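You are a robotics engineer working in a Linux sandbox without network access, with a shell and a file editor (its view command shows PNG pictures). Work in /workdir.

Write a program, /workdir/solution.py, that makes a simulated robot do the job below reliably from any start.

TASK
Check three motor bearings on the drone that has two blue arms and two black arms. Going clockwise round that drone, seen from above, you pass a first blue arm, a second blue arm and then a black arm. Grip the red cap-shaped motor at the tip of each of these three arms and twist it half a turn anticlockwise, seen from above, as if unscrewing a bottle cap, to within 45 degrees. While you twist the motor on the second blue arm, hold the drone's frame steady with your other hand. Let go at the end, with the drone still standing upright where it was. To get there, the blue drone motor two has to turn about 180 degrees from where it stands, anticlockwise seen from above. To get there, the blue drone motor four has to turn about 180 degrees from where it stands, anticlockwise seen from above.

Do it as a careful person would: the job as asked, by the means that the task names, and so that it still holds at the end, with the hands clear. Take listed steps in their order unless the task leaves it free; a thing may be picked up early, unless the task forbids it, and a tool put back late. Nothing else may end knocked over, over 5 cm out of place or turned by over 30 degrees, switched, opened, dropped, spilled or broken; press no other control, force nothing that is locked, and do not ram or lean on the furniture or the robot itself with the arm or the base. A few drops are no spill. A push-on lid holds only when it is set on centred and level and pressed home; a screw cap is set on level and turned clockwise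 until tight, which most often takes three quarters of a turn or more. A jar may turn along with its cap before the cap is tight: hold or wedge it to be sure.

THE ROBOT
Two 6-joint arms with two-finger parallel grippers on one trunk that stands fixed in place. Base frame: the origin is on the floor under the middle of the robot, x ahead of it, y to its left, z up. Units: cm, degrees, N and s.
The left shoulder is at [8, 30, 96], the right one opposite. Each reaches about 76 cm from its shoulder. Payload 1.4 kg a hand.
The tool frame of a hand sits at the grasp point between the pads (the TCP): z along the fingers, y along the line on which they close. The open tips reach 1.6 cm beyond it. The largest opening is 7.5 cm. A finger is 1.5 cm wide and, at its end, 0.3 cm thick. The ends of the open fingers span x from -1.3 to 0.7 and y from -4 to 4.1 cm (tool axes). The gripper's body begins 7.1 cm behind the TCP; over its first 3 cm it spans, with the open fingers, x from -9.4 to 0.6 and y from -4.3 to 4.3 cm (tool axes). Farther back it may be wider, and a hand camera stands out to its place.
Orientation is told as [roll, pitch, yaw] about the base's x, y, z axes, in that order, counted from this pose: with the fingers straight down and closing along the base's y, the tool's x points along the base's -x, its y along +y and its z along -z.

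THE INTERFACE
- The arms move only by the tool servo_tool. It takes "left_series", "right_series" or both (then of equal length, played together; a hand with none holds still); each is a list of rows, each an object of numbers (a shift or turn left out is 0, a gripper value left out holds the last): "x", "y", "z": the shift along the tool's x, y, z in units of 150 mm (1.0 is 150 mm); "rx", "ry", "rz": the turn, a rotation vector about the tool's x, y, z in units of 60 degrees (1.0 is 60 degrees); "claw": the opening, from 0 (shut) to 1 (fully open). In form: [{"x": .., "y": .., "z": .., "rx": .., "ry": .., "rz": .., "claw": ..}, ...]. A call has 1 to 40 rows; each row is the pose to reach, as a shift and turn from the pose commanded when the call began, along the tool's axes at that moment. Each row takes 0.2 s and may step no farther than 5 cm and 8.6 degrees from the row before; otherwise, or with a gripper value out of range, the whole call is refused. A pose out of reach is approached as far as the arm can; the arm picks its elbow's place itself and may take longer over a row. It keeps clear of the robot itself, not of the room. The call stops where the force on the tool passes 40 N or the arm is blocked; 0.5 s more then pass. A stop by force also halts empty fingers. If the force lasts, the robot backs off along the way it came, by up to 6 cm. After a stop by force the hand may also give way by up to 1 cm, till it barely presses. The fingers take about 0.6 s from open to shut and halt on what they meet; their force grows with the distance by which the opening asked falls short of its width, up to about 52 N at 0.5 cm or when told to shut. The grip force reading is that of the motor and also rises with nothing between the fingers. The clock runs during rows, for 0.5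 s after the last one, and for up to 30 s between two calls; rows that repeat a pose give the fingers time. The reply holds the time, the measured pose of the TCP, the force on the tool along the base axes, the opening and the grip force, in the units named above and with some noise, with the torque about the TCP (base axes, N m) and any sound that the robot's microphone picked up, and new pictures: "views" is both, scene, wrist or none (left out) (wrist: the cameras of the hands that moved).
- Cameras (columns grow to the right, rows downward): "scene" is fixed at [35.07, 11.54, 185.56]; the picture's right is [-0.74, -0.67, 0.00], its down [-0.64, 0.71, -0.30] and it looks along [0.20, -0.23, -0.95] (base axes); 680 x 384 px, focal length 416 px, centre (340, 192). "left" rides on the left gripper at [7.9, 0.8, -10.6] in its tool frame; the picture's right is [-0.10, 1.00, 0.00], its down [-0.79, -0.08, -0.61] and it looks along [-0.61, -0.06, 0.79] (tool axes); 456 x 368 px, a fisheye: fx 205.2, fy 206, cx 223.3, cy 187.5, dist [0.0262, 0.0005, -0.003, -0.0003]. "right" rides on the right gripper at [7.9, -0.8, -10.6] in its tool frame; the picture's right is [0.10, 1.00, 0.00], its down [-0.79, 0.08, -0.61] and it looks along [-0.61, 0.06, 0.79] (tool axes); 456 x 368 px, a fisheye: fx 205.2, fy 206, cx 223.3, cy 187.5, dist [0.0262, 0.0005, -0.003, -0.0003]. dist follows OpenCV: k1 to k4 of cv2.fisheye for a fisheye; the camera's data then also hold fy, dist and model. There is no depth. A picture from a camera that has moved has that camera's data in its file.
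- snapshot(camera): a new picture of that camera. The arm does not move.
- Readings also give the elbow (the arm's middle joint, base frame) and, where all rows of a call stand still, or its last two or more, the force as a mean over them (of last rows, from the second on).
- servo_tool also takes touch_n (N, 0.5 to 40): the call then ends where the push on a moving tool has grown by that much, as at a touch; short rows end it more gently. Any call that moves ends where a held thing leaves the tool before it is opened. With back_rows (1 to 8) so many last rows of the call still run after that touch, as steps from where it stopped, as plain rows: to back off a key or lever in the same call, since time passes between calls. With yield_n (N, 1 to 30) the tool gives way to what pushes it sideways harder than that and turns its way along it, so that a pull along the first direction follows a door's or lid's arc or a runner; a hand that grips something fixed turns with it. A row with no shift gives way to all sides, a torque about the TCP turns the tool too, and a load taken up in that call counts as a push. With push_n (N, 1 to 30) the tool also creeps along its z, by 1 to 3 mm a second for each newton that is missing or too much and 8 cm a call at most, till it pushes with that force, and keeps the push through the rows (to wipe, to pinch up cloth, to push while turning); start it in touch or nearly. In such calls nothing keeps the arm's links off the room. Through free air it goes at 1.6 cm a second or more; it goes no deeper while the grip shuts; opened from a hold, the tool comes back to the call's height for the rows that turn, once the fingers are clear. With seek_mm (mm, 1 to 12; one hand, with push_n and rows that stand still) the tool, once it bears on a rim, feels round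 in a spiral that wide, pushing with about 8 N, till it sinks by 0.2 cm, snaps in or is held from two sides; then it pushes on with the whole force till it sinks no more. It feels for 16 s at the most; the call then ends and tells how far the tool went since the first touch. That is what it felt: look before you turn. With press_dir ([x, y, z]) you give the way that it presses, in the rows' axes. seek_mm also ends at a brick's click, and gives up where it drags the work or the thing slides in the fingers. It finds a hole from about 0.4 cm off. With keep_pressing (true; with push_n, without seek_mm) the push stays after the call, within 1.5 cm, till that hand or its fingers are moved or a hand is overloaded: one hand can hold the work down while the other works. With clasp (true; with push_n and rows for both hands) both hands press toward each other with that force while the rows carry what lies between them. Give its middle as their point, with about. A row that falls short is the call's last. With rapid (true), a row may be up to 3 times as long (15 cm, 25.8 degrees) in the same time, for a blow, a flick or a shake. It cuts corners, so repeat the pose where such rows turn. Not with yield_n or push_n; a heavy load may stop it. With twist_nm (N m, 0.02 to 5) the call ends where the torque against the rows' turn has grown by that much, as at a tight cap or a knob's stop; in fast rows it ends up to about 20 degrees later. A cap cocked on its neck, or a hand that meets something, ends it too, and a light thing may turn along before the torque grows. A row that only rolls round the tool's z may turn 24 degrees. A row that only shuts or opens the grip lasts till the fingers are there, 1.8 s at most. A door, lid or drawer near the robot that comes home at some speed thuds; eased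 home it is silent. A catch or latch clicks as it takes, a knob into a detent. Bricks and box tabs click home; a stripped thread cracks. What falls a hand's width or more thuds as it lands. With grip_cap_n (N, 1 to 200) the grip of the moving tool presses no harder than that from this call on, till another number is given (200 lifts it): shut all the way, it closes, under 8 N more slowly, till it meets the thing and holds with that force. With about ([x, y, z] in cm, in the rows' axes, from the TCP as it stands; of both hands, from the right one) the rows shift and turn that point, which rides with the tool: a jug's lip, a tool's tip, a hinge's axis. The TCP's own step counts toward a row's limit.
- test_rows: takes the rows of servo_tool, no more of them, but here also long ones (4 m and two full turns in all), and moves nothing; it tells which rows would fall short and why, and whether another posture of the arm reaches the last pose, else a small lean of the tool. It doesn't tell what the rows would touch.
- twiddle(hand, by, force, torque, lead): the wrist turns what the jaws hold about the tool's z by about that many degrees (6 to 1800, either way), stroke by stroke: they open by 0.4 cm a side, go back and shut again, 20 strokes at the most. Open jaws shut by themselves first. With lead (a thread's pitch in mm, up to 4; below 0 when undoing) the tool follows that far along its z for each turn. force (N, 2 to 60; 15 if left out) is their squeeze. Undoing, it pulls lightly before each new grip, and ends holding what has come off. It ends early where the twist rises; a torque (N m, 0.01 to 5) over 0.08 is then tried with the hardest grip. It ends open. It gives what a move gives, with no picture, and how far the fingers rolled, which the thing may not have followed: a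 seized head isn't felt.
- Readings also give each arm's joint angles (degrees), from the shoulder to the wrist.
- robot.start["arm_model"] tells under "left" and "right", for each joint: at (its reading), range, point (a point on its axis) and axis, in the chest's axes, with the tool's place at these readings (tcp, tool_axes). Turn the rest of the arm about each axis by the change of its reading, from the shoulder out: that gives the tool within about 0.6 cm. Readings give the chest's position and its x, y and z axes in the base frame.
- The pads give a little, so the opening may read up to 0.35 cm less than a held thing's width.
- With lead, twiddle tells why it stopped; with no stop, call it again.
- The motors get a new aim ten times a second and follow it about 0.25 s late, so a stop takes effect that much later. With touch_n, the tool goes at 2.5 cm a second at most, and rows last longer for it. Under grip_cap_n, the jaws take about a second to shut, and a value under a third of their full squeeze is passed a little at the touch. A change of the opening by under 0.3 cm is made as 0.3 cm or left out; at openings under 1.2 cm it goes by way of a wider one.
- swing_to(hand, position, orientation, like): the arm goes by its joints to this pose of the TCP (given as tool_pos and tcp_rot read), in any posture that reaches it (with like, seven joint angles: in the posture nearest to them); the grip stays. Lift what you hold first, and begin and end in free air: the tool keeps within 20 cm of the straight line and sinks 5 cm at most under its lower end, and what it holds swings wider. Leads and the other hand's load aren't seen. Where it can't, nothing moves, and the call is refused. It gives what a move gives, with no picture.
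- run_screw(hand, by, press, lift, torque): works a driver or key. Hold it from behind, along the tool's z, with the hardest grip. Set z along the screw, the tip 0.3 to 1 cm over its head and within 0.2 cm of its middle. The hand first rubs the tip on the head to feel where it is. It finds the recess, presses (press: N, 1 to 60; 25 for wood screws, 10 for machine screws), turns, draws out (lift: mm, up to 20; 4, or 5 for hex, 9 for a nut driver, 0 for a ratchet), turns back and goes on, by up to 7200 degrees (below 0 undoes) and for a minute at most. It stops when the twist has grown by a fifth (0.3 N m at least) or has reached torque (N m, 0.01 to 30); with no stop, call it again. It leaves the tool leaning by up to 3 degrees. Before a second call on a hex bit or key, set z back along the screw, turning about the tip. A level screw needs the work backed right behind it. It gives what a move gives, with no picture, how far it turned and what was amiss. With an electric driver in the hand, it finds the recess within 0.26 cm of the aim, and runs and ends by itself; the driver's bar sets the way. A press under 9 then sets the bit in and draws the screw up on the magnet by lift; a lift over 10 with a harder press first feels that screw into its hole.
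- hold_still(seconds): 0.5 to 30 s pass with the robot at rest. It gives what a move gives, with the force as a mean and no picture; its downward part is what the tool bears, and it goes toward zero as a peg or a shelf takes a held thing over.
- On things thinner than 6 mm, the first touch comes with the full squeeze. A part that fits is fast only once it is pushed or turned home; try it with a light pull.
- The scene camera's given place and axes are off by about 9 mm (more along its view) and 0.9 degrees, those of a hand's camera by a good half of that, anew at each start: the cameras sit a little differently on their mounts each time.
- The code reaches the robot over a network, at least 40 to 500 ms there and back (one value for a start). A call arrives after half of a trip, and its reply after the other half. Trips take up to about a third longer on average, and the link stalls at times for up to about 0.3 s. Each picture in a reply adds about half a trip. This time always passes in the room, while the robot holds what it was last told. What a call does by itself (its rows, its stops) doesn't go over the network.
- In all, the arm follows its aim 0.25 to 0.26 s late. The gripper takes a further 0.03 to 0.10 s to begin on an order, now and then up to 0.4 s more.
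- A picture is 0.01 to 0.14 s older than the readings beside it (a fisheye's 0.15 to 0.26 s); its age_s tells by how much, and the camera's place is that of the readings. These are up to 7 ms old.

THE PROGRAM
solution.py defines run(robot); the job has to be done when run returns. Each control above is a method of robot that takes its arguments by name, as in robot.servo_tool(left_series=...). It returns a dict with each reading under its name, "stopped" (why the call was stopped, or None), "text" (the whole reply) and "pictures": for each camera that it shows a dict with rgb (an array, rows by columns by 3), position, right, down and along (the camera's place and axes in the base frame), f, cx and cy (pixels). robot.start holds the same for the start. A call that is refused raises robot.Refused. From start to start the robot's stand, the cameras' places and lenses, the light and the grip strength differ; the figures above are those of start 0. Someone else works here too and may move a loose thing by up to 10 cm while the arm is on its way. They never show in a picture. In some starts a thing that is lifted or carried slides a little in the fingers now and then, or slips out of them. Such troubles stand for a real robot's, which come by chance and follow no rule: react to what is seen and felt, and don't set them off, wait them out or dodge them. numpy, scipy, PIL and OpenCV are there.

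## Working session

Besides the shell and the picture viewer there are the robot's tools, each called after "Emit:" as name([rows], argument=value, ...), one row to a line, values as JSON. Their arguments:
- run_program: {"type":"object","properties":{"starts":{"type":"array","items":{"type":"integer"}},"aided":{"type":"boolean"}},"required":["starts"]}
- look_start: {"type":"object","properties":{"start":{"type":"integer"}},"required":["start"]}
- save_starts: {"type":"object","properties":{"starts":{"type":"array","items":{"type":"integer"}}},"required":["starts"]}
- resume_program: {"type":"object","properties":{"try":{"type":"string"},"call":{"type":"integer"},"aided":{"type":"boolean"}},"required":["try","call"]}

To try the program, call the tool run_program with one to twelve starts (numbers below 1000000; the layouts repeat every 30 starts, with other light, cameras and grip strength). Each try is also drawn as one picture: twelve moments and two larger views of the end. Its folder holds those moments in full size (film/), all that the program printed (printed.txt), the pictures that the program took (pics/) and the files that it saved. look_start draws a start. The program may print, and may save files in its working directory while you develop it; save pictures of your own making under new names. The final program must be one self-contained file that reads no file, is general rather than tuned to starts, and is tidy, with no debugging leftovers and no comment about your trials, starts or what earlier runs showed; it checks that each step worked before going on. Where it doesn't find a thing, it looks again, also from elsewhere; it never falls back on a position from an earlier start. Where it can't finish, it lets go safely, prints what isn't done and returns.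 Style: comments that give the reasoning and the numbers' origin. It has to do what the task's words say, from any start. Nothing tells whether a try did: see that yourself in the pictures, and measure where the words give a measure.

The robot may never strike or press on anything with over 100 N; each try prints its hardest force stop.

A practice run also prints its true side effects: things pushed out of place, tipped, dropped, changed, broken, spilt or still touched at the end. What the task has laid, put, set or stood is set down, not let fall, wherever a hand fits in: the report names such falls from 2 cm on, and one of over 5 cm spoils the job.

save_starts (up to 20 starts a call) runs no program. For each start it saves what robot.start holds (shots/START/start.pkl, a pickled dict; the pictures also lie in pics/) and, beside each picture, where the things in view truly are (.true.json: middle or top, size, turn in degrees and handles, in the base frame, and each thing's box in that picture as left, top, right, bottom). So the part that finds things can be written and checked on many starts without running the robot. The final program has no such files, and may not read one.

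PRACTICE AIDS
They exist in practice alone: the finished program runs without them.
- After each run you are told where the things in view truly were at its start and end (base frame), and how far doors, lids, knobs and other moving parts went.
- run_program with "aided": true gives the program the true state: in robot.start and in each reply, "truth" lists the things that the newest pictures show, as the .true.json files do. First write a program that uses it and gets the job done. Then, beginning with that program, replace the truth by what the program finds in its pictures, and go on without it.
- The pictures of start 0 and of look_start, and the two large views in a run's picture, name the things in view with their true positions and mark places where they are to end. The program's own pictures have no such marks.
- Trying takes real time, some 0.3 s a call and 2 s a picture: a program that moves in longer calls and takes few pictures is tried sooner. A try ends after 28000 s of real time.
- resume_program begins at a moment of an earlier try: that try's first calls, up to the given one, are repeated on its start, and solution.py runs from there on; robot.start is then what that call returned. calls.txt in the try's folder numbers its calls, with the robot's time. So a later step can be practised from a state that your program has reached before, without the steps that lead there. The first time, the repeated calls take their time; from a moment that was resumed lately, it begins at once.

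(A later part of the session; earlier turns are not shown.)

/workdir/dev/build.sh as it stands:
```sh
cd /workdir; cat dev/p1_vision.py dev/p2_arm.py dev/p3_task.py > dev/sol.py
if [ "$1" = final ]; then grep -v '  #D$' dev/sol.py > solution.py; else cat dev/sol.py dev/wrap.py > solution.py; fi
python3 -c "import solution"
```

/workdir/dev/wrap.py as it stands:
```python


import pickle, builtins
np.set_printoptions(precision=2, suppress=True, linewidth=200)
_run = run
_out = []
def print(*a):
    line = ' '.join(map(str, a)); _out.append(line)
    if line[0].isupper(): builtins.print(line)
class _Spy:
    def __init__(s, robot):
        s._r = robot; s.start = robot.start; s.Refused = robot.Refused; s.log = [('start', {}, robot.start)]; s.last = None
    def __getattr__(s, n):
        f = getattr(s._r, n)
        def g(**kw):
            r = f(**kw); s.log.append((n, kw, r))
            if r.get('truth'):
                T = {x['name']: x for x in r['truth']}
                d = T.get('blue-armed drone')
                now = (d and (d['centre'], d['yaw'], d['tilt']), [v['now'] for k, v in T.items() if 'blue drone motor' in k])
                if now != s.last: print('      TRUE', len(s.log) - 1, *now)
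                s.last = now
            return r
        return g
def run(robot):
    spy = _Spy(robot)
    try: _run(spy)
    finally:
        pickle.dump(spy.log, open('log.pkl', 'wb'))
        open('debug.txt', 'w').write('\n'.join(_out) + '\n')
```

View /workdir/dev/hold_sheet.png

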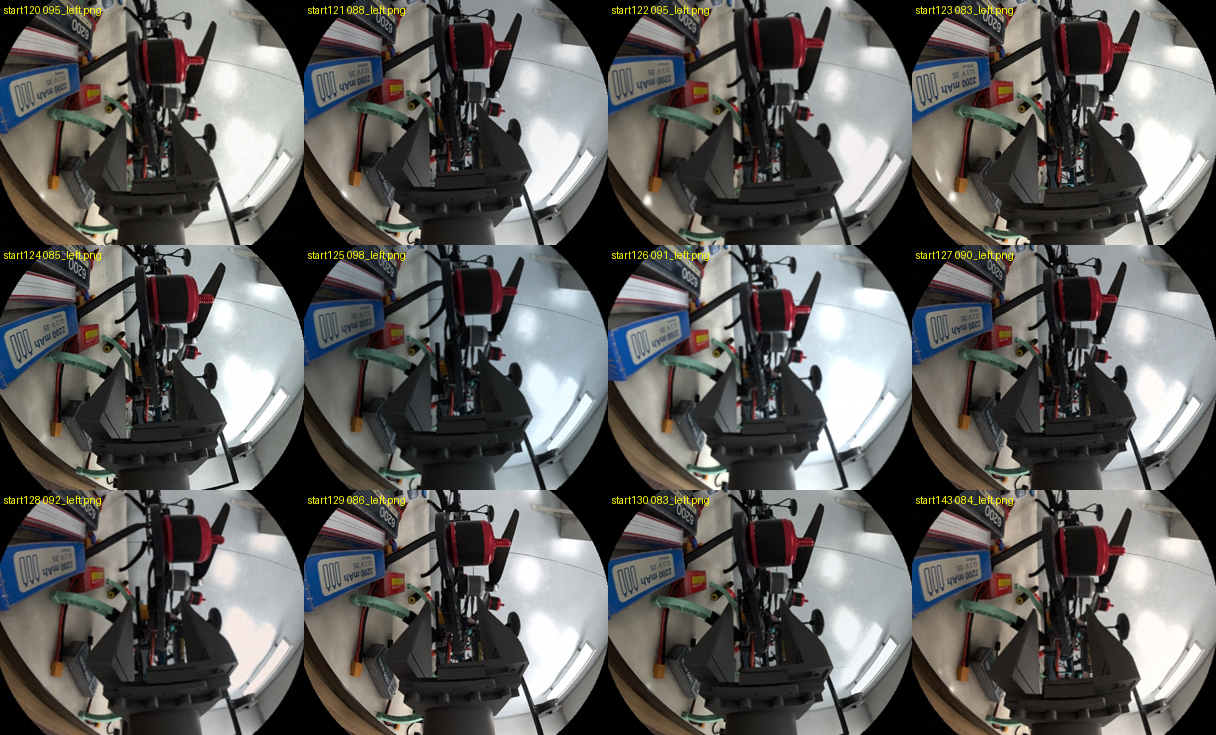

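Emit:
run_program(starts=[30004,47112,81917,150368,222226,318011,404409,555570,610334,777777,860465,999982])

```text
start 30004: the program ran to its end; ended at 244 s after 151 calls; force stops 0; side effects: none; picture: runs/014_start30004/film.png
truly, at the start (base frame, cm): blue-armed drone middle [69.4, -2.8, 88.0], turned -90.0 degrees; blue drone motor one middle [46.7, -10.1, 90.8], turned to -0.0 degrees (shut 0.0, open 360.0); blue drone motor two middle [61.0, 16.2, 88.2], turned to 0.0 degrees (shut 0.0, open 360.0); blue drone motor four middle [77.7, -21.4, 92.7], turned to -0.0 degrees (shut 0.0, open 360.0); long usb cable middle [59.8, 33.1, 77.9]; two-pin plug middle [60.0, -32.7, 76.7], turned -86.0 degrees; adapter cord middle [60.0, -24.4, 76.6]; small battery red lead middle [61.5, 31.4, 76.4]; small battery black lead middle [61.9, 31.3, 76.5]; short usb cable middle [62.8, 32.3, 77.5]; slim battery middle [61.6, 17.9, 77.7], turned 168.0 degrees; green-label battery middle [64.8, 25.2, 77.5], turned 168.0 degrees; short cable small plug middle [59.0, 45.9, 76.3], turned 0.0 degrees; grey battery plug middle [58.3, -12.6, 76.4], turned -177.0 degrees; big battery middle [64.5, 20.6, 77.8], turned 162.0 degrees; blue battery middle [62.0, 14.4, 77.3], turned 176.0 degrees
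truly, at the end (base frame, cm): blue-armed drone middle [69.7, -3.1, 88.0], turned -92.0 degrees; blue drone motor one middle [46.8, -9.5, 90.8], turned to 183.4 degrees (shut 0.0, open 360.0); blue drone motor two middle [62.2, 16.2, 88.2], turned to 184.2 degrees (shut 0.0, open 360.0); blue drone motor four middle [77.2, -22.0, 92.7], turned to 173.7 degrees (shut 0.0, open 360.0); long usb cable middle [59.8, 33.1, 77.9]; skid drone motor three middle [70.9, -28.2, 90.1], turned to 0.0 degrees (shut 0.0, open 360.0); short usb cable middle [62.8, 32.3, 77.5]; small battery red lead middle [61.5, 31.4, 76.4]; small battery black lead middle [61.9, 31.3, 76.5]; silver-nut propeller middle [69.4, 10.5, 92.2], turned -90.0 degrees; green-label battery middle [64.8, 25.2, 77.5], turned 168.0 degrees; slim battery middle [61.6, 17.9, 77.7], turned 168.0 degrees; two-pin plug middle [60.0, -32.7, 76.7], turned -86.0 degrees; black drone motor one middle [69.4, 10.5, 90.0], turned to -0.0 degrees (shut 0.0, open 360.0); big battery middle [64.5, 20.6, 77.8], turned 162.0 degrees; adapter cord middle [60.0, -24.4, 76.6]
truly, parts that move: blue drone motor one turns from 0 (shut) to 360 (open) degrees: -0 at the start, -0 to 183.4 on the way, 183.4 at the end; blue drone motor two turns from 0 (shut) to 360 (open) degrees: 0 at the start, -1.2 to 184.2 on the way, 184.2 at the end; blue drone motor four turns from 0 (shut) to 360 (open) degrees: -0 at the start, -1 to 173.7 on the way, 173.7 at the end; skid drone motor three turns from 0 (shut) to 360 (open) degrees: 0 at the start, 0 to 0 on the way, 0 at the end; black drone motor one turns from 0 (shut) to 360 (open) degrees: -0 at the start, -0 to -0 on the way, -0 at the end; skid drone motor one turns from 0 (shut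) to 360 (open) degrees: 0 at the start, 0 to 0 on the way, 0 at the end; black drone motor two turns from 0 (shut) to 360 (open) degrees: -0 at the start, -0 to -0 on the way, -0 at the end
Motor on the first blue arm: turned by 180 degrees.
Motor on the second blue arm: turned by 180 degrees.
Motor on the black arm: turned by 180 degrees.

start 47112: the program ran to its end; ended at 241 s after 157 calls; force stops 0; side effects: none; picture: runs/014_start47112/film.png
truly, at the start (base frame, cm): blue-armed drone middle [69.4, -2.8, 88.0], turned -90.0 degrees; blue drone motor one middle [46.7, -10.1, 90.8], turned to -0.0 degrees (shut 0.0, open 360.0); blue drone motor two middle [61.0, 16.2, 88.2], turned to 0.0 degrees (shut 0.0, open 360.0); blue drone motor four middle [77.7, -21.4, 92.7], turned to -0.0 degrees (shut 0.0, open 360.0); long usb cable middle [59.8, 33.1, 77.9]; two-pin plug middle [60.0, -32.7, 76.7], turned -86.0 degrees; adapter cord middle [60.0, -24.4, 76.6]; small battery red lead middle [61.5, 31.4, 76.4]; small battery black lead middle [61.9, 31.3, 76.5]; short usb cable middle [62.8, 32.3, 77.5]; long cable small plug middle [55.0, 48.9, 76.3], turned 0.0 degrees; slim battery middle [61.6, 17.9, 77.7], turned 168.0 degrees; short cable small plug middle [59.0, 45.9, 76.3], turned 0.0 degrees; green-label battery middle [64.8, 25.2, 77.5], turned 168.0 degrees; grey battery plug middle [58.3, -12.6, 76.4], turned -177.0 degrees; small battery plug middle [65.5, 32.8, 76.4], turned -96.0 degrees
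truly, at the end (base frame, cm): blue-armed drone middle [69.5, -2.7, 88.0], turned -90.0 degrees; blue drone motor one middle [46.8, -10.0, 90.8], turned to 179.1 degrees (shut 0.0, open 360.0); blue drone motor two middle [61.2, 16.3, 88.2], turned to 177.7 degrees (shut 0.0, open 360.0); blue drone motor four middle [77.8, -21.3, 92.7], turned to 175.1 degrees (shut 0.0, open 360.0); skid drone motor three middle [70.9, -28.2, 90.1], turned to 0.0 degrees (shut 0.0, open 360.0); two-pin plug middle [60.0, -32.7, 76.7], turned -86.0 degrees; adapter cord middle [60.0, -24.4, 76.6]; long usb cable middle [59.8, 33.1, 77.9]; silver-nut propeller middle [69.4, 10.5, 92.2], turned -90.0 degrees; short usb cable middle [62.8, 32.3, 77.5]; small battery red lead middle [61.5, 31.4, 76.4]; small battery black lead middle [61.9, 31.3, 76.5]; black drone motor one middle [69.4, 10.5, 90.0], turned to -0.0 degrees (shut 0.0, open 360.0); mains adapter middle [68.4, -28.2, 77.5], turned 136.0 degrees; grey battery plug middle [58.3, -12.6, 76.4], turned -177.0 degrees; slim battery middle [61.6, 17.9, 77.7], turned 168.0 degrees
truly, parts that move: blue drone motor one turns from 0 (shut) to 360 (open) degrees: -0 at the start, -0 to 179.1 on the way, 179.1 at the end; blue drone motor two turns from 0 (shut) to 360 (open) degrees: 0 at the start, -0.7 to 177.7 on the way, 177.7 at the end; blue drone motor four turns from 0 (shut) to 360 (open) degrees: -0 at the start, -0.1 to 175.1 on the way, 175.1 at the end; skid drone motor three turns from 0 (shut) to 360 (open) degrees: 0 at the start, 0 to 0 on the way, 0 at the end; printer power key slides from 0 (shut) to 2 (open) mm: -0 at the start, -0 to -0 on the way, -0 at the end; black drone motor one turns from 0 (shut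) to 360 (open) degrees: -0 at the start, -0 to -0 on the way, -0 at the end; skid drone motor one turns from 0 (shut) to 360 (open) degrees: 0 at the start, 0 to 0 on the way, 0 at the end; black drone motor two turns from 0 (shut) to 360 (open) degrees: -0 at the start, -0 to -0 on the way, -0 at the end
Motor on the first blue arm: turned by 180 degrees.
Motor on the second blue arm: turned by 180 degrees.
Motor on the black arm: turned by 180 degrees.

start 81917: the program ran to its end; ended at 175 s after 87 calls; force stops 0; side effects: none; picture: runs/014_start81917/film.png
truly, at the start (base frame, cm): blue-armed drone middle [64.4, 2.2, 88.0], turned -90.0 degrees; blue drone motor one middle [41.7, -5.1, 90.8], turned to -0.0 degrees (shut 0.0, open 360.0); blue drone motor two middle [56.0, 21.2, 88.2], turned to 0.0 degrees (shut 0.0, open 360.0); blue drone motor four middle [72.7, -16.4, 92.7], turned to -0.0 degrees (shut 0.0, open 360.0); two-pin plug middle [55.0, -27.7, 76.7], turned -86.0 degrees; long usb cable middle [54.8, 38.1, 77.9]; slim battery middle [56.6, 22.9, 77.7], turned 168.0 degrees; small battery red lead middle [56.5, 36.4, 76.4]; small battery black lead middle [56.9, 36.3, 76.5]; adapter cord middle [55.0, -19.4, 76.6]; short usb cable middle [57.8, 37.3, 77.5]; big battery middle [59.5, 25.6, 77.8], turned 162.0 degrees; green-label battery middle [59.8, 30.2, 77.5], turned 168.0 degrees; blue battery middle [57.0, 19.4, 77.3], turned 176.0 degrees; small battery middle [61.7, 33.7, 77.0], turned 174.0 degrees; small battery plug middle [60.5, 37.8, 76.4], turned -96.0 degrees
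truly, at the end (base frame, cm): blue-armed drone middle [64.6, 2.3, 88.0], turned -88.0 degrees; blue drone motor one middle [42.2, -5.7, 90.8], turned to 0.0 degrees (shut 0.0, open 360.0); blue drone motor two middle [55.7, 21.0, 88.2], turned to 0.0 degrees (shut 0.0, open 360.0); blue drone motor four middle [73.4, -16.1, 92.7], turned to 161.9 degrees (shut 0.0, open 360.0); silver-nut propeller middle [64.4, 15.5, 92.2], turned -90.0 degrees; black drone motor one middle [64.4, 15.5, 90.0], turned to -0.0 degrees (shut 0.0, open 360.0); skid drone motor three middle [65.9, -23.2, 90.1], turned to 0.0 degrees (shut 0.0, open 360.0); long usb cable middle [54.8, 38.1, 77.9]; slim battery middle [56.6, 22.9, 77.7], turned 168.0 degrees; big battery middle [59.5, 25.6, 77.8], turned 162.0 degrees; short usb cable middle [57.8, 37.3, 77.5]; green-label battery middle [59.8, 30.2, 77.5], turned 168.0 degrees; small battery red lead middle [56.5, 36.4, 76.4]; small battery black lead middle [56.9, 36.3, 76.5]; blue battery middle [57.0, 19.4, 77.3], turned 176.0 degrees; small battery middle [61.7, 33.7, 77.0], turned 174.0 degrees
truly, parts that move: blue drone motor one turns from 0 (shut) to 360 (open) degrees: -0 at the start, -0 to -0 on the way, 0 at the end; blue drone motor two turns from 0 (shut) to 360 (open) degrees: 0 at the start, 0 to 0 on the way, 0 at the end; blue drone motor four turns from 0 (shut) to 360 (open) degrees: -0 at the start, -0.4 to 162 on the way, 161.9 at the end; skid drone motor three turns from 0 (shut) to 360 (open) degrees: 0 at the start, 0 to 0 on the way, 0 at the end; printer power key slides from 0 (shut) to 2 (open) mm: -0 at the start, -0 to -0 on the way, -0 at the end; black drone motor one turns from 0 (shut) to 360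 (open) degrees: -0 at the start, -0 to -0 on the way, -0 at the end; skid drone motor one turns from 0 (shut) to 360 (open) degrees: 0 at the start, 0 to 0 on the way, 0 at the end; black drone motor two turns from 0 (shut) to 360 (open) degrees: -0 at the start, -0 to -0 on the way, -0 at the end
Looking again, as the left arm cannot reach [53.8 13.1 87.7].
Looking again, as the left arm cannot reach [53.8 13.1 87.7].
Looking again, as the left arm cannot reach [53.8 13.1 87.7].
Not finished: the left arm cannot reach [53.8 13.1 87.7].
Motor on the first blue arm: turned by 179 degrees.
Motor on the second blue arm: turned by 0 degrees, not done.
Motor on the black arm: turned by 0 degrees, not done.

start 150368: the program ran to its end; ended at 274 s after 153 calls; force stops 0; side effects: none; picture: runs/014_start150368/film.png
truly, at the start (base frame, cm): blue-armed drone middle [69.4, -2.8, 88.0], turned -90.0 degrees; blue drone motor one middle [46.7, -10.1, 90.8], turned to -0.0 degrees (shut 0.0, open 360.0); blue drone motor two middle [61.0, 16.2, 88.2], turned to 0.0 degrees (shut 0.0, open 360.0); blue drone motor four middle [77.7, -21.4, 92.7], turned to -0.0 degrees (shut 0.0, open 360.0); long usb cable middle [59.8, 33.1, 77.9]; two-pin plug middle [60.0, -32.7, 76.7], turned -86.0 degrees; adapter cord middle [60.0, -24.4, 76.6]; small battery red lead middle [61.5, 31.4, 76.4]; small battery black lead middle [61.9, 31.3, 76.5]; short usb cable middle [62.8, 32.3, 77.5]; slim battery middle [61.6, 17.9, 77.7], turned 168.0 degrees; long cable small plug middle [55.0, 48.9, 76.3], turned 0.0 degrees; green-label battery middle [64.8, 25.2, 77.5], turned 168.0 degrees; grey battery plug middle [58.3, -12.6, 76.4], turned -177.0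 degrees; big battery middle [64.5, 20.6, 77.8], turned 162.0 degrees; small battery plug middle [65.5, 32.8, 76.4], turned -96.0 degrees
truly, at the end (base frame, cm): blue-armed drone middle [69.7, -3.0, 88.0], turned -90.0 degrees; blue drone motor one middle [47.1, -10.5, 90.8], turned to 177.9 degrees (shut 0.0, open 360.0); blue drone motor two middle [61.2, 15.9, 88.2], turned to 176.9 degrees (shut 0.0, open 360.0); blue drone motor four middle [78.1, -21.5, 92.7], turned to 174.5 degrees (shut 0.0, open 360.0); skid drone motor three middle [70.9, -28.2, 90.1], turned to 0.0 degrees (shut 0.0, open 360.0); long usb cable middle [59.8, 33.1, 77.9]; two-pin plug middle [60.0, -32.7, 76.7], turned -86.0 degrees; adapter cord middle [60.0, -24.4, 76.6]; short usb cable middle [62.8, 32.3, 77.5]; small battery red lead middle [61.5, 31.4, 76.4]; small battery black lead middle [61.9, 31.3, 76.5]; silver-nut propeller middle [69.4, 10.5, 92.2], turned -90.0 degrees; black drone motor one middle [69.4, 10.5, 90.0], turned to -0.0 degrees (shut 0.0, open 360.0); slim battery middle [61.6, 17.9, 77.7], turned 168.0 degrees; green-label battery middle [64.8, 25.2, 77.5], turned 168.0 degrees; big battery middle [64.5, 20.6, 77.8], turned 162.0 degrees
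truly, parts that move: blue drone motor one turns from 0 (shut) to 360 (open) degrees: -0 at the start, -0 to 177.9 on the way, 177.9 at the end; blue drone motor two turns from 0 (shut) to 360 (open) degrees: 0 at the start, -2.9 to 176.9 on the way, 176.9 at the end; blue drone motor four turns from 0 (shut) to 360 (open) degrees: -0 at the start, -0 to 174.5 on the way, 174.5 at the end; skid drone motor three turns from 0 (shut) to 360 (open) degrees: 0 at the start, 0 to 0 on the way, 0 at the end; printer power key slides from 0 (shut) to 2 (open) mm: -0 at the start, -0 to -0 on the way, -0 at the end; black drone motor one turns from 0 (shut) to 360 (open) degrees: -0 at the start, -0 to -0 on the way, -0 at the end; skid drone motor one turns from 0 (shut) to 360 (open) degrees: 0 at the start, 0 to 0 on the way, 0 at the end; black drone motor two turns from 0 (shut) to 360 (open) degrees: -0 at the start, -0 to -0 on the way, -0 at the end
Motor on the first blue arm: turned by 180 degrees.
Motor on the second blue arm: turned by 180 degrees.
Motor on the black arm: turned by 179 degrees.

start 222226: the program ran to its end; ended at 293 s after 179 calls; force stops 0; side effects: none; picture: runs/014_start222226/film.png
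truly, at the start (base frame, cm): blue-armed drone middle [69.4, -2.8, 88.0], turned -90.0 degrees; blue drone motor one middle [46.7, -10.1, 90.8], turned to -0.0 degrees (shut 0.0, open 360.0); blue drone motor two middle [61.0, 16.2, 88.2], turned to 0.0 degrees (shut 0.0, open 360.0); blue drone motor four middle [77.7, -21.4, 92.7], turned to -0.0 degrees (shut 0.0, open 360.0); long usb cable middle [59.8, 33.1, 77.9]; two-pin plug middle [60.0, -32.7, 76.7], turned -86.0 degrees; adapter cord middle [60.0, -24.4, 76.6]; small battery red lead middle [61.5, 31.4, 76.4]; small battery black lead middle [61.9, 31.3, 76.5]; short usb cable middle [62.8, 32.3, 77.5]; long cable small plug middle [55.0, 48.9, 76.3], turned 0.0 degrees; slim battery middle [61.6, 17.9, 77.7], turned 168.0 degrees; short cable small plug middle [59.0, 45.9, 76.3], turned 0.0 degrees; green-label battery middle [64.8, 25.2, 77.5], turned 168.0 degrees; small battery plug middle [65.5, 32.8, 76.4], turned -96.0 degrees; grey battery plug middle [58.3, -12.6, 76.4], turned -177.0 degrees
truly, at the end (base frame, cm): blue-armed drone middle [70.0, -3.2, 88.0], turned -90.0 degrees; blue drone motor one middle [47.3, -10.6, 90.8], turned to 182.4 degrees (shut 0.0, open 360.0); blue drone motor two middle [61.6, 15.7, 88.2], turned to 184.0 degrees (shut 0.0, open 360.0); blue drone motor four middle [78.3, -21.8, 92.7], turned to 169.3 degrees (shut 0.0, open 360.0); skid drone motor three middle [70.9, -28.2, 90.1], turned to 0.0 degrees (shut 0.0, open 360.0); long usb cable middle [59.8, 33.1, 77.9]; short usb cable middle [62.8, 32.3, 77.5]; small battery red lead middle [61.5, 31.4, 76.4]; small battery black lead middle [61.9, 31.3, 76.5]; silver-nut propeller middle [69.6, 10.3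, 92.2], turned -90.0 degrees; two-pin plug middle [60.0, -32.7, 76.7], turned -86.0 degrees; black drone motor one middle [69.6, 10.3, 90.0], turned to -0.0 degrees (shut 0.0, open 360.0); slim battery middle [61.6, 17.9, 77.7], turned 168.0 degrees; green-label battery middle [64.8, 25.2, 77.5], turned 168.0 degrees; adapter cord middle [60.0, -24.4, 76.6]; big battery middle [64.5, 20.6, 77.8], turned 162.0 degrees
truly, parts that move: blue drone motor one turns from 0 (shut) to 360 (open) degrees: -0 at the start, -0 to 182.4 on the way, 182.4 at the end; blue drone motor two turns from 0 (shut) to 360 (open) degrees: 0 at the start, -1.7 to 184 on the way, 184 at the end; blue drone motor four turns from 0 (shut) to 360 (open) degrees: -0 at the start, -1.2 to 169.3 on the way, 169.3 at the end; skid drone motor three turns from 0 (shut) to 360 (open) degrees: 0 at the start, 0 to 0 on the way, 0 at the end; black drone motor one turns from 0 (shut) to 360 (open) degrees: -0 at the start, -0 to -0 on the way, -0 at the end; skid drone motor one turns from 0 (shut) to 360 (open) degrees: 0 at the start, 0 to 0 on the way, 0 at the end; black drone motor two turns from 0 (shut) to 360 (open) degrees: -0 at the start, -0 to -0 on the way, 0 at the end
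Looking again, as the right arm cannot reach [ 79.7 -20.8  93.1].
Motor on the first blue arm: turned by 180 degrees.
Motor on the second blue arm: turned by 180 degrees.
Motor on the black arm: turned by 180 degrees.

start 318011: the program ran to its end; ended at 262 s after 141 calls; force stops 0; side effects: none; picture: runs/014_start318011/film.png
truly, at the start (base frame, cm): blue-armed drone middle [64.4, -2.8, 88.0], turned -90.0 degrees; blue drone motor one middle [41.7, -10.1, 90.8], turned to -0.0 degrees (shut 0.0, open 360.0); blue drone motor two middle [56.0, 16.2, 88.2], turned to 0.0 degrees (shut 0.0, open 360.0); blue drone motor four middle [72.7, -21.4, 92.7], turned to -0.0 degrees (shut 0.0, open 360.0); long usb cable middle [54.8, 33.1, 77.9]; two-pin plug middle [55.0, -32.7, 76.7], turned -86.0 degrees; adapter cord middle [55.0, -24.4, 76.6]; small battery red lead middle [56.5, 31.4, 76.4]; small battery black lead middle [56.9, 31.3, 76.5]; short usb cable middle [57.8, 32.3, 77.5]; green-label battery middle [59.8, 25.2, 77.5], turned 168.0 degrees; slim battery middle [56.6, 17.9, 77.7], turned 168.0 degrees; small battery plug middle [60.5, 32.8, 76.4], turned -96.0 degrees; big battery middle [59.5, 20.6, 77.8], turned 162.0 degrees; short cable small plug middle [54.0, 45.9, 76.3], turned 0.0 degrees; small battery middle [61.7, 28.7, 77.0], turned 174.0 degrees
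truly, at the end (base frame, cm): blue-armed drone middle [64.7, -2.6, 88.0], turned -89.0 degrees; blue drone motor one middle [42.2, -10.4, 90.8], turned to 184.0 degrees (shut 0.0, open 360.0); blue drone motor two middle [56.0, 16.2, 88.2], turned to 184.0 degrees (shut 0.0, open 360.0); blue drone motor four middle [73.3, -21.1, 92.7], turned to 166.0 degrees (shut 0.0, open 360.0); skid drone motor three middle [65.9, -28.2, 90.1], turned to 0.0 degrees (shut 0.0, open 360.0); long usb cable middle [54.8, 33.1, 77.9]; silver-nut propeller middle [64.5, 10.4, 92.2], turned -90.0 degrees; two-pin plug middle [55.0, -32.7, 76.7], turned -86.0 degrees; short usb cable middle [57.8, 32.3, 77.5]; black drone motor one middle [64.5, 10.4, 90.0], turned to -0.0 degrees (shut 0.0, open 360.0); small battery red lead middle [56.5, 31.4, 76.4]; adapter cord middle [55.0, -24.4, 76.6]; small battery black lead middle [56.9, 31.3, 76.5]; green-label battery middle [59.8, 25.2, 77.5], turned 168.0 degrees; slim battery middle [56.6, 17.9, 77.7], turned 168.0 degrees; big battery middle [59.5, 20.6, 77.8], turned 162.0 degrees
truly, parts that move: blue drone motor one turns from 0 (shut) to 360 (open) degrees: -0 at the start, -0 to 184 on the way, 184 at the end; blue drone motor two turns from 0 (shut) to 360 (open) degrees: 0 at the start, -0.3 to 184 on the way, 184 at the end; blue drone motor four turns from 0 (shut) to 360 (open) degrees: -0 at the start, -1.3 to 166 on the way, 166 at the end; skid drone motor three turns from 0 (shut) to 360 (open) degrees: 0 at the start, 0 to 0 on the way, 0 at the end; black drone motor one turns from 0 (shut) to 360 (open) degrees: -0 at the start, -0 to -0 on the way, -0 at the end; printer power key slides from 0 (shut) to 2 (open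) mm: -0 at the start, -0 to -0 on the way, -0 at the end; skid drone motor one turns from 0 (shut) to 360 (open) degrees: 0 at the start, 0 to 0 on the way, 0 at the end; black drone motor two turns from 0 (shut) to 360 (open) degrees: -0 at the start, -0 to -0 on the way, -0 at the end
Motor on the first blue arm: turned by 179 degrees.
Motor on the second blue arm: turned by 180 degrees.
Motor on the black arm: turned by 180 degrees.

start 404409: the program ran to its end; ended at 281 s after 139 calls; force stops 0; side effects: none; picture: runs/014_start404409/film.png
truly, at the start (base frame, cm): blue-armed drone middle [64.4, 2.2, 88.0], turned -90.0 degrees; blue drone motor one middle [41.7, -5.1, 90.8], turned to -0.0 degrees (shut 0.0, open 360.0); blue drone motor two middle [56.0, 21.2, 88.2], turned to 0.0 degrees (shut 0.0, open 360.0); blue drone motor four middle [72.7, -16.4, 92.7], turned to -0.0 degrees (shut 0.0, open 360.0); two-pin plug middle [55.0, -27.7, 76.7], turned -86.0 degrees; long usb cable middle [54.8, 38.1, 77.9]; slim battery middle [56.6, 22.9, 77.7], turned 168.0 degrees; small battery black lead middle [56.9, 36.3, 76.5]; adapter cord middle [55.0, -19.4, 76.6]; short usb cable middle [57.8, 37.3, 77.5]; big battery middle [59.5, 25.6, 77.8], turned 162.0 degrees; green-label battery middle [59.8, 30.2, 77.5], turned 168.0 degrees; blue battery middle [57.0, 19.4, 77.3], turned 176.0 degrees; small battery middle [61.7, 33.7, 77.0], turned 174.0 degrees; small battery plug middle [60.5, 37.8, 76.4], turned -96.0 degrees; mains adapter middle [63.4, -23.2, 77.5], turned 136.0 degrees
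truly, at the end (base frame, cm): blue-armed drone middle [64.4, 2.1, 88.0], turned -89.0 degrees; blue drone motor one middle [41.9, -5.6, 90.8], turned to 184.8 degrees (shut 0.0, open 360.0); blue drone motor two middle [55.6, 20.9, 88.2], turned to 175.5 degrees (shut 0.0, open 360.0); blue drone motor four middle [73.0, -16.3, 92.7], turned to 169.9 degrees (shut 0.0, open 360.0); skid drone motor three middle [65.9, -23.2, 90.1], turned to 0.0 degrees (shut 0.0, open 360.0); silver-nut propeller middle [64.4, 15.5, 92.2], turned -90.0 degrees; black drone motor one middle [64.4, 15.5, 90.0], turned to -0.0 degrees (shut 0.0, open 360.0); two-pin plug middle [55.0, -27.7, 76.7], turned -86.0 degrees; long usb cable middle [54.8, 38.1, 77.9]; slim battery middle [56.6, 22.9, 77.7], turned 168.0 degrees; big battery middle [59.5, 25.6, 77.8], turned 162.0 degrees; short usb cable middle [57.8, 37.3, 77.5]; green-label battery middle [59.8, 30.2, 77.5], turned 168.0 degrees; adapter cord middle [55.0, -19.4, 76.6]; small battery red lead middle [56.5, 36.4, 76.4]; small battery black lead middle [56.9, 36.3, 76.5]
truly, parts that move: blue drone motor one turns from 0 (shut) to 360 (open) degrees: -0 at the start, -0 to 184.8 on the way, 184.8 at the end; blue drone motor two turns from 0 (shut) to 360 (open) degrees: 0 at the start, -0.2 to 175.5 on the way, 175.5 at the end; blue drone motor four turns from 0 (shut) to 360 (open) degrees: -0 at the start, -0.7 to 169.9 on the way, 169.9 at the end; skid drone motor three turns from 0 (shut) to 360 (open) degrees: 0 at the start, 0 to 0 on the way, 0 at the end; printer power key slides from 0 (shut) to 2 (open) mm: -0 at the start, -0 to -0 on the way, -0 at the end; black drone motor one turns from 0 (shut) to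 360 (open) degrees: -0 at the start, -0 to -0 on the way, -0 at the end; printer preheat key slides from 0 (shut) to 2 (open) mm: -0 at the start, -0 to -0 on the way, -0 at the end; skid drone motor one turns from 0 (shut) to 360 (open) degrees: 0 at the start, 0 to 0 on the way, 0 at the end
Motor on the first blue arm: turned by 180 degrees.
Motor on the second blue arm: turned by 180 degrees.
Motor on the black arm: turned by 179 degrees.

start 555570: the program ran to its end; ended at 266 s after 151 calls; force stops 0; side effects: none; picture: runs/014_start555570/film.png
truly, at the start (base frame, cm): blue-armed drone middle [69.4, -2.8, 88.0], turned -90.0 degrees; blue drone motor one middle [46.7, -10.1, 90.8], turned to -0.0 degrees (shut 0.0, open 360.0); blue drone motor two middle [61.0, 16.2, 88.2], turned to 0.0 degrees (shut 0.0, open 360.0); blue drone motor four middle [77.7, -21.4, 92.7], turned to -0.0 degrees (shut 0.0, open 360.0); long usb cable middle [59.8, 33.1, 77.9]; two-pin plug middle [60.0, -32.7, 76.7], turned -86.0 degrees; adapter cord middle [60.0, -24.4, 76.6]; small battery red lead middle [61.5, 31.4, 76.4]; small battery black lead middle [61.9, 31.3, 76.5]; short usb cable middle [62.8, 32.3, 77.5]; long cable small plug middle [55.0, 48.9, 76.3], turned 0.0 degrees; slim battery middle [61.6, 17.9, 77.7], turned 168.0 degrees; green-label battery middle [64.8, 25.2, 77.5], turned 168.0 degrees; grey battery plug middle [58.3, -12.6, 76.4], turned -177.0 degrees; small battery plug middle [65.5, 32.8, 76.4], turned -96.0 degrees; big battery middle [64.5, 20.6, 77.8], turned 162.0 degrees
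truly, at the end (base frame, cm): blue-armed drone middle [69.7, -3.0, 88.0], turned -89.0 degrees; blue drone motor one middle [47.2, -10.9, 90.8], turned to 183.2 degrees (shut 0.0, open 360.0); blue drone motor two middle [60.9, 15.8, 88.2], turned to 174.0 degrees (shut 0.0, open 360.0); blue drone motor four middle [78.5, -21.4, 92.7], turned to 174.7 degrees (shut 0.0, open 360.0); skid drone motor three middle [70.9, -28.2, 90.1], turned to 0.0 degrees (shut 0.0, open 360.0); two-pin plug middle [60.0, -32.7, 76.7], turned -86.0 degrees; long usb cable middle [59.8, 33.1, 77.9]; adapter cord middle [60.0, -24.4, 76.6]; short usb cable middle [62.8, 32.3, 77.5]; small battery red lead middle [61.5, 31.4, 76.4]; small battery black lead middle [61.9, 31.3, 76.5]; silver-nut propeller middle [69.4, 10.4, 92.2], turned -90.0 degrees; black drone motor one middle [69.4, 10.4, 90.0], turned to -0.0 degrees (shut 0.0, open 360.0); slim battery middle [61.6, 17.9, 77.7], turned 168.0 degrees; green-label battery middle [64.8, 25.2, 77.5], turned 168.0 degrees; big battery middle [64.5, 20.6, 77.8], turned 162.0 degrees
truly, parts that move: blue drone motor one turns from 0 (shut) to 360 (open) degrees: -0 at the start, -0 to 183.2 on the way, 183.2 at the end; blue drone motor two turns from 0 (shut) to 360 (open) degrees: 0 at the start, -2.1 to 174 on the way, 174 at the end; blue drone motor four turns from 0 (shut) to 360 (open) degrees: -0 at the start, -0.9 to 174.7 on the way, 174.7 at the end; skid drone motor three turns from 0 (shut) to 360 (open) degrees: 0 at the start, 0 to 0 on the way, 0 at the end; printer power key slides from 0 (shut) to 2 (open) mm: -0 at the start, -0 to -0 on the way, -0 at the end; black drone motor one turns from 0 (shut) to 360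 (open) degrees: -0 at the start, -0 to -0 on the way, -0 at the end; skid drone motor one turns from 0 (shut) to 360 (open) degrees: 0 at the start, 0 to 0 on the way, 0 at the end; black drone motor two turns from 0 (shut) to 360 (open) degrees: -0 at the start, -0 to -0 on the way, -0 at the end
Motor on the first blue arm: turned by 180 degrees.
Motor on the second blue arm: turned by 180 degrees.
Motor on the black arm: turned by 179 degrees.

start 610334: the program ran to its end; ended at 255 s after 153 calls; force stops 0; side effects: none; picture: runs/014_start610334/film.png
truly, at the start (base frame, cm): blue-armed drone middle [64.4, -7.8, 88.0], turned -90.0 degrees; blue drone motor one middle [41.7, -15.1, 90.8], turned to -0.0 degrees (shut 0.0, open 360.0); blue drone motor two middle [56.0, 11.2, 88.2], turned to 0.0 degrees (shut 0.0, open 360.0); blue drone motor four middle [72.7, -26.4, 92.7], turned to -0.0 degrees (shut 0.0, open 360.0); long usb cable middle [54.8, 28.1, 77.9]; adapter cord middle [55.0, -29.4, 76.6]; two-pin plug middle [55.0, -37.7, 76.7], turned -86.0 degrees; small battery red lead middle [56.5, 26.4, 76.4]; small battery black lead middle [56.9, 26.3, 76.5]; short usb cable middle [57.8, 27.3, 77.5]; long cable small plug middle [50.0, 43.9, 76.3], turned 0.0 degrees; short cable small plug middle [54.0, 40.9, 76.3], turned 0.0 degrees; grey battery plug middle [53.3, -17.6, 76.4], turned -177.0 degrees; small battery plug middle [60.5, 27.8, 76.4], turned -96.0 degrees; green-label battery middle [59.8, 20.2, 77.5], turned 168.0 degrees; small battery middle [61.7, 23.7, 77.0], turned 174.0 degrees
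truly, at the end (base frame, cm): blue-armed drone middle [64.2, -8.4, 88.0], turned -91.0 degrees; blue drone motor one middle [41.5, -15.4, 90.8], turned to 185.1 degrees (shut 0.0, open 360.0); blue drone motor two middle [56.1, 10.7, 88.2], turned to 180.9 degrees (shut 0.0, open 360.0); blue drone motor four middle [72.3, -27.1, 92.7], turned to 165.5 degrees (shut 0.0, open 360.0); skid drone motor three middle [65.9, -33.2, 90.1], turned to 0.0 degrees (shut 0.0, open 360.0); long usb cable middle [54.8, 28.1, 77.9]; short usb cable middle [57.8, 27.3, 77.5]; small battery red lead middle [56.5, 26.4, 76.4]; small battery black lead middle [56.9, 26.3, 76.5]; adapter cord middle [55.0, -29.4, 76.6]; small battery plug middle [60.5, 27.8, 76.4], turned -96.0 degrees; two-pin plug middle [55.0, -37.7, 76.7], turned -86.0 degrees; green-label battery middle [59.8, 20.2, 77.5], turned 168.0 degrees; small battery middle [61.7, 23.7, 77.0], turned 174.0 degrees; silver-nut propeller middle [64.5, 5.4, 92.2], turned -90.0 degrees; big battery middle [59.5, 15.6, 77.8], turned 162.0 degrees
truly, parts that move: blue drone motor one turns from 0 (shut) to 360 (open) degrees: -0 at the start, -0 to 185.1 on the way, 185.1 at the end; blue drone motor two turns from 0 (shut) to 360 (open) degrees: 0 at the start, -0.9 to 180.9 on the way, 180.9 at the end; blue drone motor four turns from 0 (shut) to 360 (open) degrees: -0 at the start, -0.4 to 165.5 on the way, 165.5 at the end; skid drone motor three turns from 0 (shut) to 360 (open) degrees: 0 at the start, 0 to 0 on the way, 0 at the end; black drone motor one turns from 0 (shut) to 360 (open) degrees: -0 at the start, -0 to -0 on the way, -0 at the end; skid drone motor one turns from 0 (shut) to 360 (open) degrees: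 0 at the start, 0 to 0 on the way, 0 at the end; black drone motor two turns from 0 (shut) to 360 (open) degrees: -0 at the start, -0 to -0 on the way, -0 at the end
Motor on the first blue arm: turned by 178 degrees.
Motor on the second blue arm: turned by 180 degrees.
Motor on the black arm: turned by 180 degrees.

start 777777: the program ran to its end; ended at 276 s after 155 calls; force stops 0; side effects: none; picture: runs/014_start777777/film.png
truly, at the start (base frame, cm): blue-armed drone middle [64.4, -2.8, 88.0], turned -90.0 degrees; blue drone motor one middle [41.7, -10.1, 90.8], turned to -0.0 degrees (shut 0.0, open 360.0); blue drone motor two middle [56.0, 16.2, 88.2], turned to 0.0 degrees (shut 0.0, open 360.0); blue drone motor four middle [72.7, -21.4, 92.7], turned to -0.0 degrees (shut 0.0, open 360.0); long usb cable middle [54.8, 33.1, 77.9]; two-pin plug middle [55.0, -32.7, 76.7], turned -86.0 degrees; adapter cord middle [55.0, -24.4, 76.6]; small battery red lead middle [56.5, 31.4, 76.4]; small battery black lead middle [56.9, 31.3, 76.5]; short usb cable middle [57.8, 32.3, 77.5]; slim battery middle [56.6, 17.9, 77.7], turned 168.0 degrees; green-label battery middle [59.8, 25.2, 77.5], turned 168.0 degrees; small battery plug middle [60.5, 32.8, 76.4], turned -96.0 degrees; big battery middle [59.5, 20.6, 77.8], turned 162.0 degrees; small battery middle [61.7, 28.7, 77.0], turned 174.0 degrees; short cable small plug middle [54.0, 45.9, 76.3], turned 0.0 degrees
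truly, at the end (base frame, cm): blue-armed drone middle [64.1, -3.6, 88.0], turned -90.0 degrees; blue drone motor one middle [41.4, -11.0, 90.8], turned to 184.3 degrees (shut 0.0, open 360.0); blue drone motor two middle [55.6, 15.4, 88.2], turned to 173.5 degrees (shut 0.0, open 360.0); blue drone motor four middle [72.5, -22.1, 92.7], turned to 177.0 degrees (shut 0.0, open 360.0); skid drone motor three middle [66.0, -28.4, 90.1], turned to 0.0 degrees (shut 0.0, open 360.0); long usb cable middle [54.8, 33.1, 77.9]; silver-nut propeller middle [64.4, 10.4, 92.2], turned -90.0 degrees; black drone motor one middle [64.4, 10.4, 90.0], turned to -0.0 degrees (shut 0.0, open 360.0); short usb cable middle [57.8, 32.3, 77.5]; small battery red lead middle [56.5, 31.4, 76.4]; small battery black lead middle [56.9, 31.3, 76.5]; two-pin plug middle [55.0, -32.7, 76.7], turned -86.0 degrees; green-label battery middle [59.8, 25.2, 77.5], turned 168.0 degrees; adapter cord middle [55.0, -24.4, 76.6]; slim battery middle [56.6, 17.9, 77.7], turned 168.0 degrees; big battery middle [59.5, 20.6, 77.8], turned 162.0 degrees
truly, parts that move: blue drone motor one turns from 0 (shut) to 360 (open) degrees: -0 at the start, -0 to 184.3 on the way, 184.3 at the end; blue drone motor two turns from 0 (shut) to 360 (open) degrees: 0 at the start, -2.9 to 173.5 on the way, 173.5 at the end; blue drone motor four turns from 0 (shut) to 360 (open) degrees: -0 at the start, -0.3 to 177 on the way, 177 at the end; skid drone motor three turns from 0 (shut) to 360 (open) degrees: 0 at the start, 0 to 0 on the way, 0 at the end; black drone motor one turns from 0 (shut) to 360 (open) degrees: -0 at the start, -0 to -0 on the way, -0 at the end; printer power key slides from 0 (shut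) to 2 (open) mm: -0 at the start, -0 to -0 on the way, -0 at the end; skid drone motor one turns from 0 (shut) to 360 (open) degrees: 0 at the start, 0 to 0 on the way, 0 at the end; black drone motor two turns from 0 (shut) to 360 (open) degrees: -0 at the start, -0 to -0 on the way, -0 at the end
Motor on the first blue arm: turned by 180 degrees.
Motor on the second blue arm: turned by 180 degrees.
Motor on the black arm: turned by 179 degrees.

start 860465: the program ran to its end; ended at 230 s after 147 calls; force stops 0; side effects: none; picture: runs/014_start860465/film.png
truly, at the start (base frame, cm): blue-armed drone middle [64.4, 2.2, 88.0], turned -90.0 degrees; blue drone motor one middle [41.7, -5.1, 90.8], turned to -0.0 degrees (shut 0.0, open 360.0); blue drone motor two middle [56.0, 21.2, 88.2], turned to 0.0 degrees (shut 0.0, open 360.0); blue drone motor four middle [72.7, -16.4, 92.7], turned to -0.0 degrees (shut 0.0, open 360.0); two-pin plug middle [55.0, -27.7, 76.7], turned -86.0 degrees; long usb cable middle [54.8, 38.1, 77.9]; slim battery middle [56.6, 22.9, 77.7], turned 168.0 degrees; adapter cord middle [55.0, -19.4, 76.6]; small battery black lead middle [56.9, 36.3, 76.5]; short usb cable middle [57.8, 37.3, 77.5]; big battery middle [59.5, 25.6, 77.8], turned 162.0 degrees; green-label battery middle [59.8, 30.2, 77.5], turned 168.0 degrees; blue battery middle [57.0, 19.4, 77.3], turned 176.0 degrees; small battery middle [61.7, 33.7, 77.0], turned 174.0 degrees; small battery plug middle [60.5, 37.8, 76.4], turned -96.0 degrees; mains adapter middle [63.4, -23.2, 77.5], turned 136.0 degrees
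truly, at the end (base frame, cm): blue-armed drone middle [64.1, 1.9, 88.0], turned -88.0 degrees; blue drone motor one middle [41.7, -6.2, 90.8], turned to 181.8 degrees (shut 0.0, open 360.0); blue drone motor two middle [55.1, 20.6, 88.2], turned to 173.9 degrees (shut 0.0, open 360.0); blue drone motor four middle [73.0, -16.5, 92.7], turned to 168.9 degrees (shut 0.0, open 360.0); skid drone motor three middle [65.9, -23.2, 90.1], turned to 0.0 degrees (shut 0.0, open 360.0); silver-nut propeller middle [64.4, 15.5, 92.2], turned -90.0 degrees; black drone motor one middle [64.4, 15.5, 90.0], turned to -0.0 degrees (shut 0.0, open 360.0); two-pin plug middle [55.0, -27.7, 76.7], turned -86.0 degrees; long usb cable middle [54.8, 38.1, 77.9]; slim battery middle [56.6, 22.9, 77.7], turned 168.0 degrees; adapter cord middle [55.0, -19.4, 76.6]; short usb cable middle [57.8, 37.3, 77.5]; big battery middle [59.5, 25.6, 77.8], turned 162.0 degrees; green-label battery middle [59.8, 30.2, 77.5], turned 168.0 degrees; small battery red lead middle [56.5, 36.4, 76.4]; small battery black lead middle [56.9, 36.3, 76.5]
truly, parts that move: blue drone motor one turns from 0 (shut) to 360 (open) degrees: -0 at the start, -0 to 181.8 on the way, 181.8 at the end; blue drone motor two turns from 0 (shut) to 360 (open) degrees: 0 at the start, -1.5 to 173.9 on the way, 173.9 at the end; blue drone motor four turns from 0 (shut) to 360 (open) degrees: -0 at the start, -1.9 to 168.9 on the way, 168.9 at the end; skid drone motor three turns from 0 (shut) to 360 (open) degrees: 0 at the start, 0 to 0 on the way, 0 at the end; printer power key slides from 0 (shut) to 2 (open) mm: -0 at the start, -0 to -0 on the way, -0 at the end; black drone motor one turns from 0 (shut) to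 360 (open) degrees: -0 at the start, -0 to -0 on the way, -0 at the end; printer preheat key slides from 0 (shut) to 2 (open) mm: -0 at the start, -0 to -0 on the way, -0 at the end; skid drone motor one turns from 0 (shut) to 360 (open) degrees: 0 at the start, 0 to 0 on the way, 0 at the end
Motor on the first blue arm: turned by 179 degrees.
Motor on the second blue arm: turned by 180 degrees.
Motor on the black arm: turned by 177 degrees.

start 999982: the program ran to its end; ended at 245 s after 145 calls; force stops 0; side effects: none; picture: runs/014_start999982/film.png
truly, at the start (base frame, cm): blue-armed drone middle [64.4, -2.8, 88.0], turned -90.0 degrees; blue drone motor one middle [41.7, -10.1, 90.8], turned to -0.0 degrees (shut 0.0, open 360.0); blue drone motor two middle [56.0, 16.2, 88.2], turned to 0.0 degrees (shut 0.0, open 360.0); blue drone motor four middle [72.7, -21.4, 92.7], turned to -0.0 degrees (shut 0.0, open 360.0); long usb cable middle [54.8, 33.1, 77.9]; two-pin plug middle [55.0, -32.7, 76.7], turned -86.0 degrees; adapter cord middle [55.0, -24.4, 76.6]; small battery red lead middle [56.5, 31.4, 76.4]; small battery black lead middle [56.9, 31.3, 76.5]; short usb cable middle [57.8, 32.3, 77.5]; green-label battery middle [59.8, 25.2, 77.5], turned 168.0 degrees; slim battery middle [56.6, 17.9, 77.7], turned 168.0 degrees; small battery plug middle [60.5, 32.8, 76.4], turned -96.0 degrees; big battery middle [59.5, 20.6, 77.8], turned 162.0 degrees; short cable small plug middle [54.0, 45.9, 76.3], turned 0.0 degrees; small battery middle [61.7, 28.7, 77.0], turned 174.0 degrees
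truly, at the end (base frame, cm): blue-armed drone middle [64.7, -2.8, 88.0], turned -88.0 degrees; blue drone motor one middle [42.3, -10.9, 90.8], turned to 184.0 degrees (shut 0.0, open 360.0); blue drone motor two middle [55.6, 15.9, 88.2], turned to 177.8 degrees (shut 0.0, open 360.0); blue drone motor four middle [73.7, -21.1, 92.7], turned to 167.8 degrees (shut 0.0, open 360.0); skid drone motor three middle [65.9, -28.2, 90.1], turned to 0.0 degrees (shut 0.0, open 360.0); two-pin plug middle [55.0, -32.7, 76.7], turned -86.0 degrees; long usb cable middle [54.8, 33.1, 77.9]; adapter cord middle [55.0, -24.4, 76.6]; silver-nut propeller middle [64.4, 10.4, 92.2], turned -90.0 degrees; short usb cable middle [57.8, 32.3, 77.5]; black drone motor one middle [64.4, 10.4, 90.0], turned to -0.0 degrees (shut 0.0, open 360.0); small battery red lead middle [56.5, 31.4, 76.4]; small battery black lead middle [56.9, 31.3, 76.5]; mains adapter middle [63.4, -28.2, 77.5], turned 136.0 degrees; green-label battery middle [59.8, 25.2, 77.5], turned 168.0 degrees; slim battery middle [56.6, 17.9, 77.7], turned 168.0 degrees
truly, parts that move: blue drone motor one turns from 0 (shut) to 360 (open) degrees: -0 at the start, -0 to 184 on the way, 184 at the end; blue drone motor two turns from 0 (shut) to 360 (open) degrees: 0 at the start, -0.4 to 177.8 on the way, 177.8 at the end; blue drone motor four turns from 0 (shut) to 360 (open) degrees: -0 at the start, -0.3 to 167.8 on the way, 167.8 at the end; skid drone motor three turns from 0 (shut) to 360 (open) degrees: 0 at the start, 0 to 0 on the way, 0 at the end; printer power key slides from 0 (shut) to 2 (open) mm: -0 at the start, -0 to -0 on the way, -0 at the end; black drone motor one turns from 0 (shut) to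 360 (open) degrees: -0 at the start, -0 to -0 on the way, -0 at the end; skid drone motor one turns from 0 (shut) to 360 (open) degrees: 0 at the start, 0 to 0 on the way, 0 at the end; black drone motor two turns from 0 (shut) to 360 (open) degrees: -0 at the start, -0 to -0 on the way, -0 at the end
Motor on the first blue arm: turned by 179 degrees.
Motor on the second blue arm: turned by 180 degrees.
Motor on the black arm: turned by 179 degrees.
```

```bash
cd /workdir; cp solution.py dev/final_v1.py; sh dev/build.sh
```

```text
(no output)
```

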